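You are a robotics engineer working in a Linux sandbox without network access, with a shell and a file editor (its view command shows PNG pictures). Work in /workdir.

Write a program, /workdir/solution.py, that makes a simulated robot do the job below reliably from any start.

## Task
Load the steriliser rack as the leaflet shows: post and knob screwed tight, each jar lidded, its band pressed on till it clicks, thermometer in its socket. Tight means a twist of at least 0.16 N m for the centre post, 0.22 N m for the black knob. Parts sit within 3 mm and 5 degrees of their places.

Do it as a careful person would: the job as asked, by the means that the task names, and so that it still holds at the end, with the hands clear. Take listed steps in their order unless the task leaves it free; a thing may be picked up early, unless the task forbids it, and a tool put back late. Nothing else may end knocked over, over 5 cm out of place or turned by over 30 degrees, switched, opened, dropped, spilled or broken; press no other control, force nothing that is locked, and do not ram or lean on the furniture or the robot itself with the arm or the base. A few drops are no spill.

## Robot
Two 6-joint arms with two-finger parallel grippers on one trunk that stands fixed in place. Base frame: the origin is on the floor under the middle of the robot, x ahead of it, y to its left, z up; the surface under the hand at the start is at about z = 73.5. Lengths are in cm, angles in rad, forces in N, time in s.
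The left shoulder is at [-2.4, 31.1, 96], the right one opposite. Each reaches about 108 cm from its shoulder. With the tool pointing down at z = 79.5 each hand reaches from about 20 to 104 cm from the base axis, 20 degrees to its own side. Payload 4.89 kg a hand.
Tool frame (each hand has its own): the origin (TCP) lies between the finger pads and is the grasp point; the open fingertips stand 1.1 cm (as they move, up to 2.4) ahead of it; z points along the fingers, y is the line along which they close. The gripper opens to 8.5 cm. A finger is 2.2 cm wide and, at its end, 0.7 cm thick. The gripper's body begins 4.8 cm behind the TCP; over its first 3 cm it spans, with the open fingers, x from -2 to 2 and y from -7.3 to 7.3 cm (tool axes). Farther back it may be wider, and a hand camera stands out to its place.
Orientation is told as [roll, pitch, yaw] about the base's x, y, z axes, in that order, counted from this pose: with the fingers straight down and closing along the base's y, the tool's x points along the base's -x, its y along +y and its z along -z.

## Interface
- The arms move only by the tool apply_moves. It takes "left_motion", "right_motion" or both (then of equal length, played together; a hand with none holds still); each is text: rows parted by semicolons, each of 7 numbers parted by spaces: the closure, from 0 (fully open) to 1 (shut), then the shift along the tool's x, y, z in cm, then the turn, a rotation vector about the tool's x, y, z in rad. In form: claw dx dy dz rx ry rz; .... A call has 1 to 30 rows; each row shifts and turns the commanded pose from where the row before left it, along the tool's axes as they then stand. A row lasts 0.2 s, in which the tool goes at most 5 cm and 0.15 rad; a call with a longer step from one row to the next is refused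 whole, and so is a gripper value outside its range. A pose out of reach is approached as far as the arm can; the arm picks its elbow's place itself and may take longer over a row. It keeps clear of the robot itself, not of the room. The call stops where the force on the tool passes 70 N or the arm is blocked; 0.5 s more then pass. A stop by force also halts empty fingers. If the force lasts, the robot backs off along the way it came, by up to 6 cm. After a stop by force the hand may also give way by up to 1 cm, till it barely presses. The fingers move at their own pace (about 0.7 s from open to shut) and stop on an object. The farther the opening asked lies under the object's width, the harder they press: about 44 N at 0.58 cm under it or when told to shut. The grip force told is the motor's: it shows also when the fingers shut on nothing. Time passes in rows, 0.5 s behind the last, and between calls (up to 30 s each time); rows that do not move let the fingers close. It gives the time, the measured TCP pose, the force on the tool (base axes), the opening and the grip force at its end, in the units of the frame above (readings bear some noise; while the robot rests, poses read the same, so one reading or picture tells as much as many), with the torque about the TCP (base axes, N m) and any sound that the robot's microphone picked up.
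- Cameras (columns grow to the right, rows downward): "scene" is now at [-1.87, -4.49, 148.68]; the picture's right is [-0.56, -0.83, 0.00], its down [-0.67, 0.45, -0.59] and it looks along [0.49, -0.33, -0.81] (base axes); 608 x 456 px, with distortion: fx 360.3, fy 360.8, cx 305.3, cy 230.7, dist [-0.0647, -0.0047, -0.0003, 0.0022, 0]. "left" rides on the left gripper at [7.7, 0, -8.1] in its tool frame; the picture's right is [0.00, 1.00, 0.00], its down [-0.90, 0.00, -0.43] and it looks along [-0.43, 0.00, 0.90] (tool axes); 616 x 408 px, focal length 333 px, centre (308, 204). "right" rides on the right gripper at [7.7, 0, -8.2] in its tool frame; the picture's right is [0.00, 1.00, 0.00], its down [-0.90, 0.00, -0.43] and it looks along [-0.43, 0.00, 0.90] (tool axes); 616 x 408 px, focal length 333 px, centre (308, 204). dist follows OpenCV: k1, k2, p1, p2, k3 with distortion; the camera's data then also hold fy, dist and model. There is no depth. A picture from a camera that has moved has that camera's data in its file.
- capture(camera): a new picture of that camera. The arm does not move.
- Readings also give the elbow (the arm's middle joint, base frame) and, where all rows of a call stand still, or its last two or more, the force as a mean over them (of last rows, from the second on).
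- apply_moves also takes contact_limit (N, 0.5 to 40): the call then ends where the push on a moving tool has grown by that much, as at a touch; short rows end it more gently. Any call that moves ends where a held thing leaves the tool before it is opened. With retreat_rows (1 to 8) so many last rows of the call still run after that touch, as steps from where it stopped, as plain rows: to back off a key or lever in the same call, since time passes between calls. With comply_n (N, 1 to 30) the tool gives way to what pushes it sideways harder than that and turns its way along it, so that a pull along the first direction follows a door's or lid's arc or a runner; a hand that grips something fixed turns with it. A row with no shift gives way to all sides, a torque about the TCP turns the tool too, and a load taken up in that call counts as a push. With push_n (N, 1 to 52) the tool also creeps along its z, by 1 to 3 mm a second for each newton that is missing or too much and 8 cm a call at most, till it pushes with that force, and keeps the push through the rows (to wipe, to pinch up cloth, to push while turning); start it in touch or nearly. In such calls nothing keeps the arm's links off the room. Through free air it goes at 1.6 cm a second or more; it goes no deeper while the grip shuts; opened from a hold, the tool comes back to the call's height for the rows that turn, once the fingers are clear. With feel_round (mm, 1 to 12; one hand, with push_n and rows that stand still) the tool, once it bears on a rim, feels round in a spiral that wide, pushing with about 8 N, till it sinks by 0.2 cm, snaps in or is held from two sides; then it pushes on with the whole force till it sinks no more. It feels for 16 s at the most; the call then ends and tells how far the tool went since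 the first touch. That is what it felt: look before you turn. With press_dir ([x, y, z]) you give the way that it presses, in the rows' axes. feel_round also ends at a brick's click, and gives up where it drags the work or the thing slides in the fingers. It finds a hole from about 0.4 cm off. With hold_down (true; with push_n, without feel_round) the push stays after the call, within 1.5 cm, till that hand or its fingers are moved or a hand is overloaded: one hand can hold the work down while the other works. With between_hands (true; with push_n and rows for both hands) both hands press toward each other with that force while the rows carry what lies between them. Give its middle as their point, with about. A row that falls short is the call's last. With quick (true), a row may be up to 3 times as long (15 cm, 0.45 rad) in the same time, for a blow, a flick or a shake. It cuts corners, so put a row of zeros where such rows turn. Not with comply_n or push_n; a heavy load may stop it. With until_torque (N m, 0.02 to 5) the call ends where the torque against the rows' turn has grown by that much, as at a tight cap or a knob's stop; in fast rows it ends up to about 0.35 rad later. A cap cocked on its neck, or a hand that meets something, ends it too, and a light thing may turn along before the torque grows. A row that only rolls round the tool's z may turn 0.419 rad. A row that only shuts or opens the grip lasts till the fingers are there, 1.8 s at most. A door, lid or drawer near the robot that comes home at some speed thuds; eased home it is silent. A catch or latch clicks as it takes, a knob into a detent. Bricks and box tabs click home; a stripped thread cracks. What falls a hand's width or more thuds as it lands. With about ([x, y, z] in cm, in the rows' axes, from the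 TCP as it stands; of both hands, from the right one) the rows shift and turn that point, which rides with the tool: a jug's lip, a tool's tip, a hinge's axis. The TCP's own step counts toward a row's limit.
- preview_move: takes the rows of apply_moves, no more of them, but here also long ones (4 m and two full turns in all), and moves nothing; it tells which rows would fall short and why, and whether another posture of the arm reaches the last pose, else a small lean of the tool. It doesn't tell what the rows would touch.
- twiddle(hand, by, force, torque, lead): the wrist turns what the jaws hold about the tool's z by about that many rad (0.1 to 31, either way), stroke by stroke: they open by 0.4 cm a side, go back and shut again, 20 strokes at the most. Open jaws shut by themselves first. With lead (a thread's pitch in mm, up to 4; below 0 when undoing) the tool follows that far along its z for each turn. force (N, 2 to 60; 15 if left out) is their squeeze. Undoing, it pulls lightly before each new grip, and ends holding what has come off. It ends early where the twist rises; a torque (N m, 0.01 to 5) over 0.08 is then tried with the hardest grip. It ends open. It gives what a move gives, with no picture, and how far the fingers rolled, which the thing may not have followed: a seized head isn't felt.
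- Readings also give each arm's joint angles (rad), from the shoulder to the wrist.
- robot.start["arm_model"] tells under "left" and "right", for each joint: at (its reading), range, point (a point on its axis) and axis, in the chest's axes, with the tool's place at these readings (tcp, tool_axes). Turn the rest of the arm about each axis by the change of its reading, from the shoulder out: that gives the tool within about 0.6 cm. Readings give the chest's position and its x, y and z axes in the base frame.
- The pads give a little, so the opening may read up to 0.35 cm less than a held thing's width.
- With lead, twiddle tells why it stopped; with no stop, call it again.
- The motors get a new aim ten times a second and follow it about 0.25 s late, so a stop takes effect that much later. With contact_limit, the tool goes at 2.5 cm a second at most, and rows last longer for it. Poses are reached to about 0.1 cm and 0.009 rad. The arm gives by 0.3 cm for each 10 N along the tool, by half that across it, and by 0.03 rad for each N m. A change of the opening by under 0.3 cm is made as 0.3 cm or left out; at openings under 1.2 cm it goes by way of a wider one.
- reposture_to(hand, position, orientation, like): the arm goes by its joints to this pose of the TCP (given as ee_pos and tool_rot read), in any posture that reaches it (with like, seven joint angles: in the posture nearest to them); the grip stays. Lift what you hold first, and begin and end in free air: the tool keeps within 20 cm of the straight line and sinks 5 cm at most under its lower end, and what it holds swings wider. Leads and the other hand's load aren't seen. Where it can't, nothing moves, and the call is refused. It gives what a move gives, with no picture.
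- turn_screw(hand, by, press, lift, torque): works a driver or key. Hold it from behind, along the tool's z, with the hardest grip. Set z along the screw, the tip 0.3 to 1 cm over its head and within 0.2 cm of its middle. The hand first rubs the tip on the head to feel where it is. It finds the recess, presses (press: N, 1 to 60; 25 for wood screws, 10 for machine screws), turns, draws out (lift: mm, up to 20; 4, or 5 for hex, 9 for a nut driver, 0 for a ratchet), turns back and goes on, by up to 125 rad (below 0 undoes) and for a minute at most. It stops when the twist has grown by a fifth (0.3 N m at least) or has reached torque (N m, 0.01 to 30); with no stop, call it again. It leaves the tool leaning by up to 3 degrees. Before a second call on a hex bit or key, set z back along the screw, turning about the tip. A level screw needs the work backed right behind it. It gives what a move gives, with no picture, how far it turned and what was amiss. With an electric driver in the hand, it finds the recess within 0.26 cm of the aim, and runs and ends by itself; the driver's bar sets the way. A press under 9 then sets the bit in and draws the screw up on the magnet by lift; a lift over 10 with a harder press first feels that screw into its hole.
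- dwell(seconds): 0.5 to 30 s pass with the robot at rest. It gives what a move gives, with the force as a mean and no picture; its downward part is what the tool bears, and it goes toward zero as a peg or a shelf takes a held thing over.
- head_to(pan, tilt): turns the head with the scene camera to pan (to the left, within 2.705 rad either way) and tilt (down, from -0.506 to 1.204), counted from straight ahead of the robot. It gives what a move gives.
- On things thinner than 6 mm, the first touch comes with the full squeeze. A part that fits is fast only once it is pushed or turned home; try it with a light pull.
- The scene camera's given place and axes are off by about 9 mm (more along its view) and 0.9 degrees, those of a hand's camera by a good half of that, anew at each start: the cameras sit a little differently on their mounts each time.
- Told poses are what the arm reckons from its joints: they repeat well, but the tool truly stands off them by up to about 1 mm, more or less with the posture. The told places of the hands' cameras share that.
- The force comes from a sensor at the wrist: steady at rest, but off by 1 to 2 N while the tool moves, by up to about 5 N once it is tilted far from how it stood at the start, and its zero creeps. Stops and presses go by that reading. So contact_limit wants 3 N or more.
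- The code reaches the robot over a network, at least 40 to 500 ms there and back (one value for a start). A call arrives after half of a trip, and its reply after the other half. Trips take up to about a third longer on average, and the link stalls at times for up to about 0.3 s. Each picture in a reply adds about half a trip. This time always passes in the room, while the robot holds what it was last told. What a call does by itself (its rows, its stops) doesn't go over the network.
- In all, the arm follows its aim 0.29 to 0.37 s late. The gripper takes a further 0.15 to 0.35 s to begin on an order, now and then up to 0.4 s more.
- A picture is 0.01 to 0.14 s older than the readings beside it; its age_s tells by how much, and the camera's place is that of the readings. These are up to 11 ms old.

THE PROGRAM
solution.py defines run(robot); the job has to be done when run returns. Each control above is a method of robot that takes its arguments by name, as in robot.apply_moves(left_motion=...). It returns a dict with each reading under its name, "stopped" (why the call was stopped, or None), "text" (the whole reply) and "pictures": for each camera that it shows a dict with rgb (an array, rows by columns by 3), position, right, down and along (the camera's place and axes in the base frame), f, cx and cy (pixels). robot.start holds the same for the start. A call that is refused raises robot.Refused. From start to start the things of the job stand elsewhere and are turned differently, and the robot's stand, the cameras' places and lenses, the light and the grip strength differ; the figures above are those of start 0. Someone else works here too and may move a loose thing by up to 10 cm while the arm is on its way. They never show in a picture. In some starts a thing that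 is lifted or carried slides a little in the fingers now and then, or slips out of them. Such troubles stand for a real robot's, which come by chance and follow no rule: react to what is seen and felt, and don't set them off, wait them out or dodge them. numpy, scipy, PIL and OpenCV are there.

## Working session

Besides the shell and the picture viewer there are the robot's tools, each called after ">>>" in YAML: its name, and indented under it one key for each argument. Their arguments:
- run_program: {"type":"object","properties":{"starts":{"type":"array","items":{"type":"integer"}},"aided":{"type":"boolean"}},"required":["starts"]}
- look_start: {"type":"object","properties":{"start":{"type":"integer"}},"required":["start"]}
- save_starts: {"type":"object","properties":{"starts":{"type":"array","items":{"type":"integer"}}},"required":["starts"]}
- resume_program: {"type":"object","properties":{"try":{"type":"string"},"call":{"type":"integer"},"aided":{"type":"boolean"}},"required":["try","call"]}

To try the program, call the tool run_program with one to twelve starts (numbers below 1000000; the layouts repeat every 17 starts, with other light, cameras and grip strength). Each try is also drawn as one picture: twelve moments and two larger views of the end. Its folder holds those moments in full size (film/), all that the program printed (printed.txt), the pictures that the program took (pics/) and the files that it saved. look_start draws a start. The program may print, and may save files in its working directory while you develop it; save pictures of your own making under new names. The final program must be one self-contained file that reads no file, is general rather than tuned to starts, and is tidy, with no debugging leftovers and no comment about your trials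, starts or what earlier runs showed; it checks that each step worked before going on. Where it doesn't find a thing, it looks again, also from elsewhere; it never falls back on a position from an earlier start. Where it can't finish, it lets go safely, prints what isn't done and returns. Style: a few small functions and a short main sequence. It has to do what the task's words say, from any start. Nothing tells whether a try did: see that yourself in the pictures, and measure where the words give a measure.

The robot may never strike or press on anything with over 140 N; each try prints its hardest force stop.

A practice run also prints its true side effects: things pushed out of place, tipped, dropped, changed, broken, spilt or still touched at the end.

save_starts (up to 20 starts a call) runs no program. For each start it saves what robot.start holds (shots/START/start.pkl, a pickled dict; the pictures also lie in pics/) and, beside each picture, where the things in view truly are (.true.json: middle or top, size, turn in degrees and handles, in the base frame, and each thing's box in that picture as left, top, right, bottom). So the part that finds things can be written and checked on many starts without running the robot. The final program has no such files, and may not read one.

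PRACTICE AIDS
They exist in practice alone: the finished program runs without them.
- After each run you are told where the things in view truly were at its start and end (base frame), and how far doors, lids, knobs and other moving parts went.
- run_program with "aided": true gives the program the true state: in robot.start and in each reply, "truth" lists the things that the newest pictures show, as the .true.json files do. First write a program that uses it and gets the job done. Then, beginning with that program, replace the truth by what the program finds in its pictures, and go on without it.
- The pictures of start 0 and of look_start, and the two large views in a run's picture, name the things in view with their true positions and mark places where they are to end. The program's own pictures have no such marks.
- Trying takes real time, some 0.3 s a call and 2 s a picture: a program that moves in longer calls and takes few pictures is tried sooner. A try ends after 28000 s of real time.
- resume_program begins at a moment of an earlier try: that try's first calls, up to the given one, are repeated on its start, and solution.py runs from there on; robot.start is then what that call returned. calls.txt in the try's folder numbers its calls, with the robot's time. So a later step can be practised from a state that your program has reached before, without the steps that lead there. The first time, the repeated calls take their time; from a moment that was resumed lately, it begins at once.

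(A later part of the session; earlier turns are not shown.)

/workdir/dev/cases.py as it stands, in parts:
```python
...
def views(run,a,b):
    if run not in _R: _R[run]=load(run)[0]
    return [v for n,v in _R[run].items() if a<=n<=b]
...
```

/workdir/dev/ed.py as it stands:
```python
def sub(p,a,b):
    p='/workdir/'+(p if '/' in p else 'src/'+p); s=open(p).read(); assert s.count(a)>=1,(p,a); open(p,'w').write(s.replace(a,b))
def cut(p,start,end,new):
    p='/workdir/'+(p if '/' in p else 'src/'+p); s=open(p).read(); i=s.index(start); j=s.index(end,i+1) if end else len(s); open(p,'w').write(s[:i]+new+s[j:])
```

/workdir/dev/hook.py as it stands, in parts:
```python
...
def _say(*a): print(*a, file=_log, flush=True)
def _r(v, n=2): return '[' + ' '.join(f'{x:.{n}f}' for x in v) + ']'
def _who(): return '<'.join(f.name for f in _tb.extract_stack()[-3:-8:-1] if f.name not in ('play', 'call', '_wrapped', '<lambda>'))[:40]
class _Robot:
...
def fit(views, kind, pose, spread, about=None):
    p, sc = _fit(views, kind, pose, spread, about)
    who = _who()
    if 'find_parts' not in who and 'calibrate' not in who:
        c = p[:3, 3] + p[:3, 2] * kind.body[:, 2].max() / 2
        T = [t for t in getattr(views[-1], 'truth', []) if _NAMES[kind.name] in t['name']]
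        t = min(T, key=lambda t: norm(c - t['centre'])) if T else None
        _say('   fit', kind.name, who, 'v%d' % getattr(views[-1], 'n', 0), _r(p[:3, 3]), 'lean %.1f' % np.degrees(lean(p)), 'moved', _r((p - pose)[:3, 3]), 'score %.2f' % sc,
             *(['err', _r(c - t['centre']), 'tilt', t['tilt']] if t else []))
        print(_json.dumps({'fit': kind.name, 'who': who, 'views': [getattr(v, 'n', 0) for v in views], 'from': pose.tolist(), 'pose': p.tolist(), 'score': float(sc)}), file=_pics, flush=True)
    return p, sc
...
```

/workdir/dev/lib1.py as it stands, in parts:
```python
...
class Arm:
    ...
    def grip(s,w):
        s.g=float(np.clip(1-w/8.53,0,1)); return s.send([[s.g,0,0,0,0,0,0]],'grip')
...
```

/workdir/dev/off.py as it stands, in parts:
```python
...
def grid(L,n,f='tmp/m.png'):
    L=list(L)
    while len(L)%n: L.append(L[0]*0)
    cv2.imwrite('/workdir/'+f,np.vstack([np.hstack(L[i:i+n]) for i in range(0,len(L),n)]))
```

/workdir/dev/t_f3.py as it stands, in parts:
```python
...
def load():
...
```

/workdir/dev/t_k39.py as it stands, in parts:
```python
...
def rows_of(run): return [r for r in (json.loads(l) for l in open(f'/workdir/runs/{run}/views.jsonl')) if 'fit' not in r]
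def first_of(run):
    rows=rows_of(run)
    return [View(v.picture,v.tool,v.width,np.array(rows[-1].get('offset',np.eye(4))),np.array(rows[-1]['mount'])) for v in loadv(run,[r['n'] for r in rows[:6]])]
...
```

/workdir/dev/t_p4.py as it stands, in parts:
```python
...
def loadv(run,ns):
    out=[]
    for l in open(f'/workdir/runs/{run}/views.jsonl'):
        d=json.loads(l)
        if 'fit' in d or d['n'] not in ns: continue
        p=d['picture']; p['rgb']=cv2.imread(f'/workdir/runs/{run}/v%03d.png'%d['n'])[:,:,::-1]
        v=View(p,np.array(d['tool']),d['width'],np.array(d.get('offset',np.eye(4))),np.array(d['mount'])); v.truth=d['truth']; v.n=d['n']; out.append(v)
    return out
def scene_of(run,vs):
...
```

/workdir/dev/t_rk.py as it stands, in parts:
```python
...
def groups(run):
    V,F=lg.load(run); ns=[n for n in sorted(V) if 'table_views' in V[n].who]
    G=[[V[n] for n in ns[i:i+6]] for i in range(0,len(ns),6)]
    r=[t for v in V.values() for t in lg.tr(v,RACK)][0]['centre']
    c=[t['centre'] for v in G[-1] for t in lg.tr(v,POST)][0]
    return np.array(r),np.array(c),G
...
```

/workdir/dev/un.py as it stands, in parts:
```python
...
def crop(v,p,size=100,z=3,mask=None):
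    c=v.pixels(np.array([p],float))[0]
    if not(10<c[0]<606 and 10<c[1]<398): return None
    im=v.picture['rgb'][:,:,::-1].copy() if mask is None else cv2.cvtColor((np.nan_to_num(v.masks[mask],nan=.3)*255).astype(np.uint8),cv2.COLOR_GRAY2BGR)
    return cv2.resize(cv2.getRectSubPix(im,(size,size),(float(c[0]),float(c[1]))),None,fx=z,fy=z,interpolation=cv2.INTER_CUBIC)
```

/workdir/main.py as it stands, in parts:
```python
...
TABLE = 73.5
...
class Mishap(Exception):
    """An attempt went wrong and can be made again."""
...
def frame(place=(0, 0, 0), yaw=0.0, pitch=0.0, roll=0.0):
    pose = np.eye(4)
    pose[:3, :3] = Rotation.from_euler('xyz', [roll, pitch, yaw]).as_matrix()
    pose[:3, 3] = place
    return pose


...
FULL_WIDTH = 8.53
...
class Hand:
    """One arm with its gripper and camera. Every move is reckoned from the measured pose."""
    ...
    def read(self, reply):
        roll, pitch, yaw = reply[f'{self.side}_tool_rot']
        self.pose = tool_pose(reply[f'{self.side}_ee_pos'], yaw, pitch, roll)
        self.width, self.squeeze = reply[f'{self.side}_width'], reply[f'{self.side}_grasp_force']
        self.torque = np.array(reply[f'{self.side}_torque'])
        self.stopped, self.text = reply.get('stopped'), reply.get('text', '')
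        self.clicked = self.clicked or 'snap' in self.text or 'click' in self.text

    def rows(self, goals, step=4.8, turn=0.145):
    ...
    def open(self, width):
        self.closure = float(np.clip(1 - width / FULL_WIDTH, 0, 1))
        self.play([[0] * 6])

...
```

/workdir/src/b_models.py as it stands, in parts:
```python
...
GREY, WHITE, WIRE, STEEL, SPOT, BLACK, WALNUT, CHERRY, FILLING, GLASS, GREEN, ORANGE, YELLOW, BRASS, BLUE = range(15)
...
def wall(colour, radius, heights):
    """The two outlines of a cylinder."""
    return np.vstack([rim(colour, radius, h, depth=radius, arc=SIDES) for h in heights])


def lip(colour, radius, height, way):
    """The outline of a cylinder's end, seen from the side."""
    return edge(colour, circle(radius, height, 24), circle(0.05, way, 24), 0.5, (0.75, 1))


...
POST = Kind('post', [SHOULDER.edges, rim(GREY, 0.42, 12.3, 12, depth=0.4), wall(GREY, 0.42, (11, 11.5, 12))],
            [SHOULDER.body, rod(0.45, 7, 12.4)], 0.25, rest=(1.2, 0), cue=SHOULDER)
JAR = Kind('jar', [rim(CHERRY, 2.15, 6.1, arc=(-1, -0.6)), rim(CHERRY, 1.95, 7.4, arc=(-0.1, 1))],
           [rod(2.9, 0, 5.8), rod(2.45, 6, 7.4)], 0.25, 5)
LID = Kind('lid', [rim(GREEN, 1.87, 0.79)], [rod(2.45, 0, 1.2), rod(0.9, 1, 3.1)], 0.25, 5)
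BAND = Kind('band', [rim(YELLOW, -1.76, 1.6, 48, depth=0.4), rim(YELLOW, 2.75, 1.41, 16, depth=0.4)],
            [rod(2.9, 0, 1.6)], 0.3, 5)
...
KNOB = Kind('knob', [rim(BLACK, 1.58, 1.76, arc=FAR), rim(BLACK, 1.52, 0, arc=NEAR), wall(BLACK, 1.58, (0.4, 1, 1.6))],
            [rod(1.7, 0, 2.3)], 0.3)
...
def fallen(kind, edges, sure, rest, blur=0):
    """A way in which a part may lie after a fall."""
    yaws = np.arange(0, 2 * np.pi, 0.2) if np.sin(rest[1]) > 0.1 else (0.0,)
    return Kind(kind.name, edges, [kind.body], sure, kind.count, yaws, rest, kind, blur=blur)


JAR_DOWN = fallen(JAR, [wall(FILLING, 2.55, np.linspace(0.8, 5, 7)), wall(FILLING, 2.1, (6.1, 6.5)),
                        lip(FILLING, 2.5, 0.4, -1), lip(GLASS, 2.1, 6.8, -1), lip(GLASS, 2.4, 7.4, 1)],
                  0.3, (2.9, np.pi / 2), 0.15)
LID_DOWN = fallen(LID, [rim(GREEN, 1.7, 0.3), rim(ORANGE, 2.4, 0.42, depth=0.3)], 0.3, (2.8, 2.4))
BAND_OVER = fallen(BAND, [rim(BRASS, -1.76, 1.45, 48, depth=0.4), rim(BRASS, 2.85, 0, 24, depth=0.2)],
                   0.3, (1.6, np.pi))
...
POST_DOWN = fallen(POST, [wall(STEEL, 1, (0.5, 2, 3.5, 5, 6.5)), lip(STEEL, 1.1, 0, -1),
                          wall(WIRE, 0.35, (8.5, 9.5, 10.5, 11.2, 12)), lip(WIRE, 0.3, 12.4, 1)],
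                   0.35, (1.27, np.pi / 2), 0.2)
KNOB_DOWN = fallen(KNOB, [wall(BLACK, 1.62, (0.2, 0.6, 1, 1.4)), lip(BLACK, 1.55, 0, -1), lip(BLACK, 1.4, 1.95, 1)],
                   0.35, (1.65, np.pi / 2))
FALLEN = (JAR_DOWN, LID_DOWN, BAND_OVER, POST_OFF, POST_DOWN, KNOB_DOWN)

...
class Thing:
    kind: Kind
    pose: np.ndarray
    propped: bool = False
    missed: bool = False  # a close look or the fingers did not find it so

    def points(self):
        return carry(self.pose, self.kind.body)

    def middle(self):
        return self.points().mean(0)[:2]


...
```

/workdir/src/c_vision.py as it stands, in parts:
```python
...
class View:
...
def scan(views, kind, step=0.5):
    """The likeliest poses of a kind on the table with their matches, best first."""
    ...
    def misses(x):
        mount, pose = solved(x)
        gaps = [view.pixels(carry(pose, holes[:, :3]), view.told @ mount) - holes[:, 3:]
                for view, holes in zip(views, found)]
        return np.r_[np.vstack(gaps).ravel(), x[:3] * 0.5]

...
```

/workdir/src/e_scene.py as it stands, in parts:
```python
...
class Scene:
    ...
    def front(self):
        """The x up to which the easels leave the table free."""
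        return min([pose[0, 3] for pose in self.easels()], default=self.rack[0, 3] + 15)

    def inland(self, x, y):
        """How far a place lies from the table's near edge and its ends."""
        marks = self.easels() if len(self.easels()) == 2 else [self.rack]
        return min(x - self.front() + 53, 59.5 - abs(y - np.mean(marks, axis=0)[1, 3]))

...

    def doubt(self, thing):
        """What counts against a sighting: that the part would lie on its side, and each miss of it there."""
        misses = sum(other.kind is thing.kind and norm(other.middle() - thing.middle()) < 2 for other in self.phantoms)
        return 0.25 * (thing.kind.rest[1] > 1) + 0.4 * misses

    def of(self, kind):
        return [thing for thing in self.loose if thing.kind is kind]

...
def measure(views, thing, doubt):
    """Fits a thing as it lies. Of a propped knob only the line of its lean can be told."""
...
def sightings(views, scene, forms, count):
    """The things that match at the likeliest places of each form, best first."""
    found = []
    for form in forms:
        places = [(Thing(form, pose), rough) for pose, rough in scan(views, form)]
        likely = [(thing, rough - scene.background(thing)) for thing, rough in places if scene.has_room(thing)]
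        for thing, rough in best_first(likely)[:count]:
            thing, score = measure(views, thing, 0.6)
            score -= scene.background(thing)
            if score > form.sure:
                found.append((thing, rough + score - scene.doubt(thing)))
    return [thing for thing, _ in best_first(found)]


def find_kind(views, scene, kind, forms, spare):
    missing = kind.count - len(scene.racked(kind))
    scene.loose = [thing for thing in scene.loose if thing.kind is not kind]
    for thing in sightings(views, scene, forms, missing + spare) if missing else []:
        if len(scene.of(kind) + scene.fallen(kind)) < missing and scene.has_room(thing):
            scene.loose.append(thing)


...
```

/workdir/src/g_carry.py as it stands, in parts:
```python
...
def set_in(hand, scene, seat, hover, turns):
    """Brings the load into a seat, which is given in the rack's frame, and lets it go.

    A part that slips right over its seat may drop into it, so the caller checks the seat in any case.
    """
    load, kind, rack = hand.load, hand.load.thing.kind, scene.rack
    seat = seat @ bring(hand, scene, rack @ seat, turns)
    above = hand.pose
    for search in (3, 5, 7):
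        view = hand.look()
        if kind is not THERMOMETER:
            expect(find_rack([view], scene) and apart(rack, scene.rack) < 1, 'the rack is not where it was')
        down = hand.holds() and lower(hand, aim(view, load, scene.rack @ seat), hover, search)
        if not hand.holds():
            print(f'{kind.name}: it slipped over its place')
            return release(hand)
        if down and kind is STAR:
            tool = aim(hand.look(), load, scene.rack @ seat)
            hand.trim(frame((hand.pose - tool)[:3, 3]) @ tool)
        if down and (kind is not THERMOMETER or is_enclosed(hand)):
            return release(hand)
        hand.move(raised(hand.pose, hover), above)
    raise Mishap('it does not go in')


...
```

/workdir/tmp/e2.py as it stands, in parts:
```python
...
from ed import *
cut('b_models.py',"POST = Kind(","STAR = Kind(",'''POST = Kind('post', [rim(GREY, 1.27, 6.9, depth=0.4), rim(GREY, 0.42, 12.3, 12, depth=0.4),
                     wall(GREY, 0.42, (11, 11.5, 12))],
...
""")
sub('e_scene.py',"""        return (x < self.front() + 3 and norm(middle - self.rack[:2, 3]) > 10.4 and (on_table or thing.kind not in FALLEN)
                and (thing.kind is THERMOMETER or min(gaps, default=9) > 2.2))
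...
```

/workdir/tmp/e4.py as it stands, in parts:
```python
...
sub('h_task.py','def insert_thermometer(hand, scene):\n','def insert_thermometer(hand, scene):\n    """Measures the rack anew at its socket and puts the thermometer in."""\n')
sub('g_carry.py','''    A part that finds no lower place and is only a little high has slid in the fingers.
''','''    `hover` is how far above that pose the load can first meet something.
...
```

```bash
cd /workdir && python - <<'EOF'
import sys; sys.path.insert(0,'dev')
from ed import *
cut('b_models.py','KNOB_DOWN = fallen','FALLEN = (','''KNOB_DOWN = fallen(KNOB, [wall(BLACK, 1.62, (0.2, 0.8, 1.4)), wall(BLACK, 1.4, (1.95,)), wall(BLACK, 0.9, (2.15,)),
                          lip(BLACK, 1.58, 0, -1), lip(BLACK, 0.05, 2.3, 1)], 0.35, (1.65, np.pi / 2))
''')
EOF
python dev/mk.py
cat > dev/t_k41.py <<'EOF'
import sys; sys.path.insert(0,'/workdir/dev')
from t_k39 import *
def cand(vs,form,P,c):
    out=[(0,0)]
    for p,r in [x for x in P if norm(Thing(form,x[0]).middle()-c[:2])<3.5][:2]:
        th,s=measure(vs,Thing(form,p),0.6); out.append((r+s,s))
    return max(out)
def one(run):
    vs=first_of(run); out=run
    for kind,form in ((JAR,JAR_DOWN),(LID,LID_DOWN),(BAND,BAND_OVER),(KNOB,KNOB_DOWN),(POST,POST_DOWN)):
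        sc=scene_of(run,None); find_kind(vs,sc,kind,[kind],3); A,B=scan(vs,kind),scan(vs,form)
        R=[(cand(vs,kind,A,t.middle()),cand(vs,form,B,t.middle())) for t in sc.loose]
        w=min(R,key=lambda r:r[0][0]-r[1][0]); out+=f' | {kind.name} {w[0][0]:.2f} {w[1][0]:.2f}({w[1][1]:.2f})'
    return out
if __name__=='__main__':
    runs=[f'038_start{s}' for s in (0,1,3,5,8,10,11,12,13,16)]
    with Pool(2) as p:
        for o in p.imap(one,runs): print(o,flush=True)
    run='038_start11'; ns=[r['n'] for r in rows_of(run) if r['n']>874 and 'table' in r['who']]
    for i in (0,6,12):
        vs=loadv(run,ns[i:i+6]); c=np.array([56,-60.8])
        print('lying knob',cand(vs,KNOB,scan(vs,KNOB),c),cand(vs,KNOB_DOWN,scan(vs,KNOB_DOWN),c))
EOF
timeout 570 python dev/t_k41.py
```

```text
038_start0 | jar 1.04 0.86(0.40) | lid 1.50 0.51(0.17) | band 1.42 0.86(0.38) | knob 1.08 1.04(0.46) | post 1.20 0.00(0.00)
038_start1 | jar 1.08 0.82(0.34) | lid 1.55 0.86(0.35) | band 1.62 0.95(0.36) | knob 1.21 0.95(0.39) | post 1.30 0.00(0.00)
038_start3 | jar 1.31 0.74(0.33) | lid 1.51 0.62(0.26) | band 1.51 0.82(0.30) | knob 0.96 1.00(0.38) | post 1.36 0.00(0.00)
038_start5 | jar 1.21 0.86(0.51) | lid 1.66 0.83(0.36) | band 1.54 1.11(0.41) | knob 1.19 1.00(0.39) | post 1.24 0.00(0.00)
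038_start8 | jar 1.14 0.98(0.53) | lid 1.53 0.60(0.26) | band 1.69 0.99(0.37) | knob 1.13 0.92(0.37) | post 1.23 0.00(0.00)
038_start10 | jar 1.21 0.89(0.41) | lid 1.55 0.77(0.35) | band 1.43 1.26(0.50) | knob 1.31 1.06(0.46) | post 1.09 0.00(0.00)
038_start11 | jar 1.19 0.87(0.40) | lid 1.58 0.62(0.24) | band 1.57 0.93(0.37) | knob 0.98 0.93(0.39) | post 1.37 0.00(0.00)
038_start12 | jar 0.98 0.84(0.46) | lid 1.46 0.60(0.26) | band 1.42 0.88(0.44) | knob 1.26 0.97(0.39) | post 1.12 0.00(0.00)
038_start13 | jar 0.97 0.86(0.44) | lid 1.44 0.55(0.22) | band 1.62 1.29(0.48) | knob 1.27 0.99(0.40) | post 1.10 0.00(0.00)
038_start16 | jar 0.93 0.75(0.39) | lid 0.98 0.46(0.17) | band 1.48 0.99(0.38) | knob 1.23 1.04(0.44) | post 1.19 0.00(0.00)
lying knob (np.float64(1.0822946959071689), np.float64(0.44446664386325413)) (np.float64(1.246368740467315), np.float64(0.5698592409174493))
lying knob (np.float64(1.0078009354635842), np.float64(0.4746477591559059)) (np.float64(1.0733702850341797), np.float64(0.472105987071991))
lying knob (np.float64(1.201145002766261), np.float64(0.5823780392843579)) (np.float64(1.2744215303851711), np.float64(0.6051855856372464))
```

```bash
cd /workdir && python - <<'EOF'
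import sys; sys.path.insert(0,'dev')
from ed import *
cut('e_scene.py','    def doubt(self','    def of(self','''    def misses(self, thing):
        """How often a thing was sought in vain at its place."""
        return sum(other.kind is thing.kind and norm(other.middle() - thing.middle()) < 2 for other in self.phantoms)

''')
sub('e_scene.py','rough + score - scene.doubt(thing)','rough + score - 0.4 * scene.misses(thing)')
EOF
python dev/mk.py
cat > dev/t_k42.py <<'EOF'
import sys; sys.path.insert(0,'/workdir/dev')
from t_k39 import *
run='038_start12'; ns=[r['n'] for r in rows_of(run) if r['n']>740 and 'table' in r['who']]
sc=scene_of(run,None); sc.first_views=first_of(run); c=np.array([65.2,-3.2,74.3]); L=[]
print(sc.front(),sc.inland(*c[:2]))
for i in range(0,18,6):
    vs=loadv(run,ns[i:i+6]); P=scan(vs,BAND)
    print(ns[i],vs[0].width,[(j,round(float(r),2),p[:2,3]) for j,(p,r) in enumerate(P) if norm(p[:2,3]-c[:2])<4],round(measure(vs,Thing(BAND,frame((*c[:2],TABLE))),0.6)[1],2))
    for v in vs[2:5]:
        im=crop(v,c,100,2); L.append(im if im is not None else np.zeros((200,200,3),np.uint8))
grid(L,9)
EOF
python dev/t_k42.py; grep -n -E "parts " runs/038_start12/log.txt | tail -9 | cut -c1-140
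```

```text
71.5 21.950000000000003
743 6.88 [(0, 0.37, array([65. , -3.5])), (18, 0.09, array([69., -3.]))] 0.25
765 8.21 [(0, 0.78, array([65. , -3.5]))] 0.52
822 6.88 [(0, 0.62, array([65. , -3.5]))] 0.39
709:   parts star[57.8 -4.5] knob[69.1 -58.1] thermometer[63.7 -70.8] band[53.6 -57.8] band[65.2 -3.7] rack [55.75 -40.12 73.47] 0.026
786:   parts star[57.8 -4.4] knob[69.1 -58.2] thermometer[63.7 -71.0] band[65.1 -3.4] rack [55.78 -40.09 73.47] 0.027
825:   parts star[57.8 -4.4] knob[69.0 -58.1] thermometer[63.7 -70.9] rack [55.78 -40.09 73.47] 0.027
841:   parts star[57.8 -4.4] knob[69.1 -58.2] thermometer[63.8 -70.7] band[65.3 -3.7] rack [55.78 -40.09 73.47] 0.027
885:   parts star[57.8 -4.4] knob[69.0 -58.1] thermometer[63.7 -71.0] band[65.1 -3.4] rack [55.78 -40.09 73.47] 0.027
926:   parts star[57.8 -4.4] knob[69.0 -58.2] thermometer[63.8 -70.8] rack [55.78 -40.09 73.47] 0.027
942:   parts star[57.8 -4.4] knob[69.1 -58.1] thermometer[63.7 -70.7] band[65.3 -3.7] rack [55.78 -40.09 73.47] 0.027
987:   parts star[57.8 -4.4] knob[69.0 -58.1] thermometer[63.8 -70.9] band[65.2 -3.4] rack [55.78 -40.09 73.47] 0.027
1032:   parts star[57.8 -4.4] knob[69.1 -58.1] thermometer[63.8 -70.8] rack [55.78 -40.09 73.47] 0.027
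```

View /workdir/tmp/m.png

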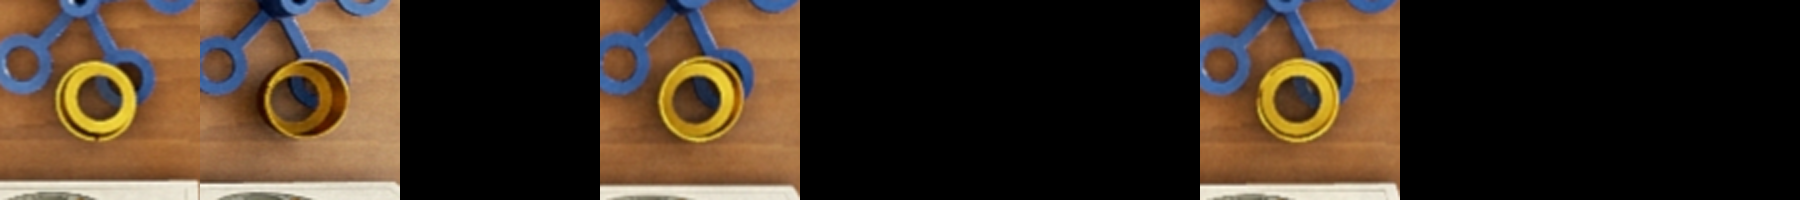

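```bash
cd /workdir && cat > dev/t_k43.py <<'EOF'
import sys; sys.path.insert(0,'/workdir/dev')
from t_k39 import *
from t_k41 import cand
import glob
L=[]
for d in sorted(glob.glob('/workdir/runs/0*/views.jsonl')):
    run=d.split('/')[-2]; rows=rows_of(run)
    def over(r): return [t for t in r['truth'] if 'brass band' in t['name'] and t['tilt']>150 and 70<t['centre'][2]<76]
    i=0; n=0; groups=[]
    while i<len(rows):
        w=rows[i]['who']; k=6 if 'table_views' in w else 3 if 'inspect' in w else 1
        g=rows[i:i+k]; i+=k
        if k==1 and 'take' in w and groups and len(groups[-1])==3: g=groups[-1]+g
        groups.append(g)
    cnt={}
    for g in groups:
        T=[t for r in g for t in over(r)]
        if run=='038_start12' and g[0]['n']>700 and (len(g)==6 or 'take' in g[0]['who']): T=[{'centre':[65.2,-3.3,74.5]}]
        if not T or (len(g)==1 and 'take' not in g[0]['who']): continue
        c=np.array(T[0]['centre']); key=(len(g),tuple((c/3).round())); cnt[key]=cnt.get(key,0)+1
        if cnt[key]>(3 if run=='038_start12' else 1): continue
        vs=loadv(run,[r['n'] for r in g])
        if len(g)==6: print(run,g[0]['n'],6,np.round([cand(vs,BAND,scan(vs,BAND),c),cand(vs,BAND_OVER,scan(vs,BAND_OVER),c)],2).tolist(),flush=True)
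        else: print(run,g[0]['n'],len(g),[round(measure(vs,Thing(f,frame((*c[:2],TABLE+f.rest[0]),0,f.rest[1])),0.6)[1],2) for f in (BAND,BAND_OVER)],flush=True)
EOF
timeout 570 python dev/t_k43.py | sed 's/np.float64//g'
```

```text
019_start25 174 1 [(0.0), (0.0)]
019_start25 214 6 [[0.6, 0.26], [1.49, 0.57]]
019_start41 212 1 [(0.0), (0.0)]
019_start41 291 6 [[0.79, 0.31], [1.48, 0.58]]
020_start1 686 6 [[0.34, 0.14], [1.38, 0.53]]
020_start1 706 3 [(0.22), (0.64)]
020_start1 706 4 [(0.16), (0.73)]
020_start14 654 6 [[0.71, 0.3], [1.37, 0.5]]
020_start14 675 3 [(0.25), (0.59)]
020_start14 675 4 [(0.19), (0.65)]
020_start14 925 6 [[0.59, 0.27], [1.4, 0.52]]
020_start14 946 3 [(0.23), (0.62)]
020_start14 946 4 [(0.18), (0.73)]
020_start16 687 6 [[0.85, 0.35], [1.16, 0.44]]
020_start16 708 3 [(0.32), (0.55)]
020_start16 708 4 [(0.25), (0.62)]
020_start9 635 6 [[0.69, 0.28], [1.28, 0.48]]
020_start9 655 3 [(0.22), (0.59)]
020_start9 655 4 [(0.25), (0.67)]
021_start10 76 3 [(0.21), (0.66)]
021_start10 76 4 [(0.15), (0.74)]
021_start10 103 6 [[0.84, 0.38], [1.36, 0.53]]
021_start10 123 3 [(0.24), (0.72)]
021_start10 123 4 [(0.28), (0.8)]
021_start14 77 3 [(0.22), (0.6)]
021_start14 77 4 [(0.17), (0.69)]
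021_start14 100 6 [[1.16, 0.48], [1.28, 0.43]]
021_start14 192 3 [(0.42), (0.48)]
021_start14 192 4 [(0.42), (0.48)]
021_start2 86 3 [(0.22), (0.61)]
021_start2 86 4 [(0.23), (0.75)]
021_start2 168 3 [(0.22), (0.64)]
021_start2 168 4 [(0.25), (0.75)]
021_start6 152 3 [(0.22), (0.67)]
021_start6 152 4 [(0.28), (0.77)]
038_start12 599 6 [[1.36, 0.69], [1.22, 0.5]]
038_start12 624 1 [(0.0), (0.0)]
038_start12 660 1 [(0.4), (0.65)]
038_start12 689 6 [[0.96, 0.39], [1.16, 0.47]]
038_start12 712 1 [(0.4), (0.68)]
038_start12 740 6 [[0.62, 0.25], [1.23, 0.53]]
```

```bash
cd /workdir && python - <<'EOF'
import sys; sys.path.insert(0,'dev')
from ed import *
sub('g_carry.py',"""    raise Mishap('it does not go in')""","""    load.thing.missed = True
    raise Mishap('it does not go in')""")
sub('b_models.py',"    missed: bool = False  # a close look or the fingers did not find it so","    missed: bool = False  # it turned out not to lie as it had seemed to")
EOF
cat > dev/exp5.py <<'EOF'

# drops parts in the first lift or early in the carry (practice only)
_rng = np.random.default_rng(int(_time.time() * 1000) % 100000); _count = {}
_ODDS = {'post': 0.7, 'jar': 0.3, 'lid': 0.2, 'band': 0.2, 'star': 0.5, 'knob': 0.7, 'thermometer': 0.7}
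_play = Hand.play
def _dropplay(hand, rows, **options):
    names = [f.name for f in _tb.extract_stack()[-2:-6:-1]]
    lift, carrying = names[:2] == ['take', 'fetch'], names == ['move', 'bring', 'set_in', 'fetch']
    if hand.load and (lift or carrying):
        k = hand.load.thing.kind
        if lift:
            due = _count.get(k, 0) < (2 if k.count > 1 else 1) and not _count.get('last') and _rng.random() < _ODDS[k.name]
            _count['last'] = due; _count['when'] = due and ('lift' if _rng.random() < 0.35 else 'carry')
            _count[k] = _count.get(k, 0) + due
        if _count['when'] == ('lift' if lift else 'carry'):
            at = int(_rng.integers(2, 5) if lift else _rng.integers(0, min(6, max(len(rows) - 5, 1))))
            loose = float(np.clip(1 - (hand.load.grip.width + 0.5) / FULL_WIDTH, 0, 1))
            text = '; '.join(' '.join(f'{v:.5f}' for v in (loose if i >= at else hand.closure, *row)) for i, row in enumerate(rows[:at + 4]))
            hand.read(hand.robot.apply_moves(right_motion=text))
            _say('   EXP drop', k.name, _count['when'], at, 'of', len(rows)); print('EXP drop', k.name, _count['when'], at, 'of', len(rows))
            _play(hand, [[0] * 6] * 2)
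            return False
    return _play(hand, rows, **options)
Hand.play = _dropplay
EOF
sed -i "s/('play', 'call', '_wrapped', '<lambda>')/('play', 'call', '_wrapped', '<lambda>', '_dropplay')/; s/if 'find_parts' not in who and 'calibrate' not in who:/if not any(w in who for w in ('find_parts', 'calibrate', 'sightings', '<genexpr><best_first<measure_rolled')):/" dev/hook.py
python dev/mk.py hook exp5 && python -m pyflakes main.py 2>/dev/null; python -c "import ast;ast.parse(open('solution.py').read())"; awk 'length>120' main.py
```

```text
(no output)
```

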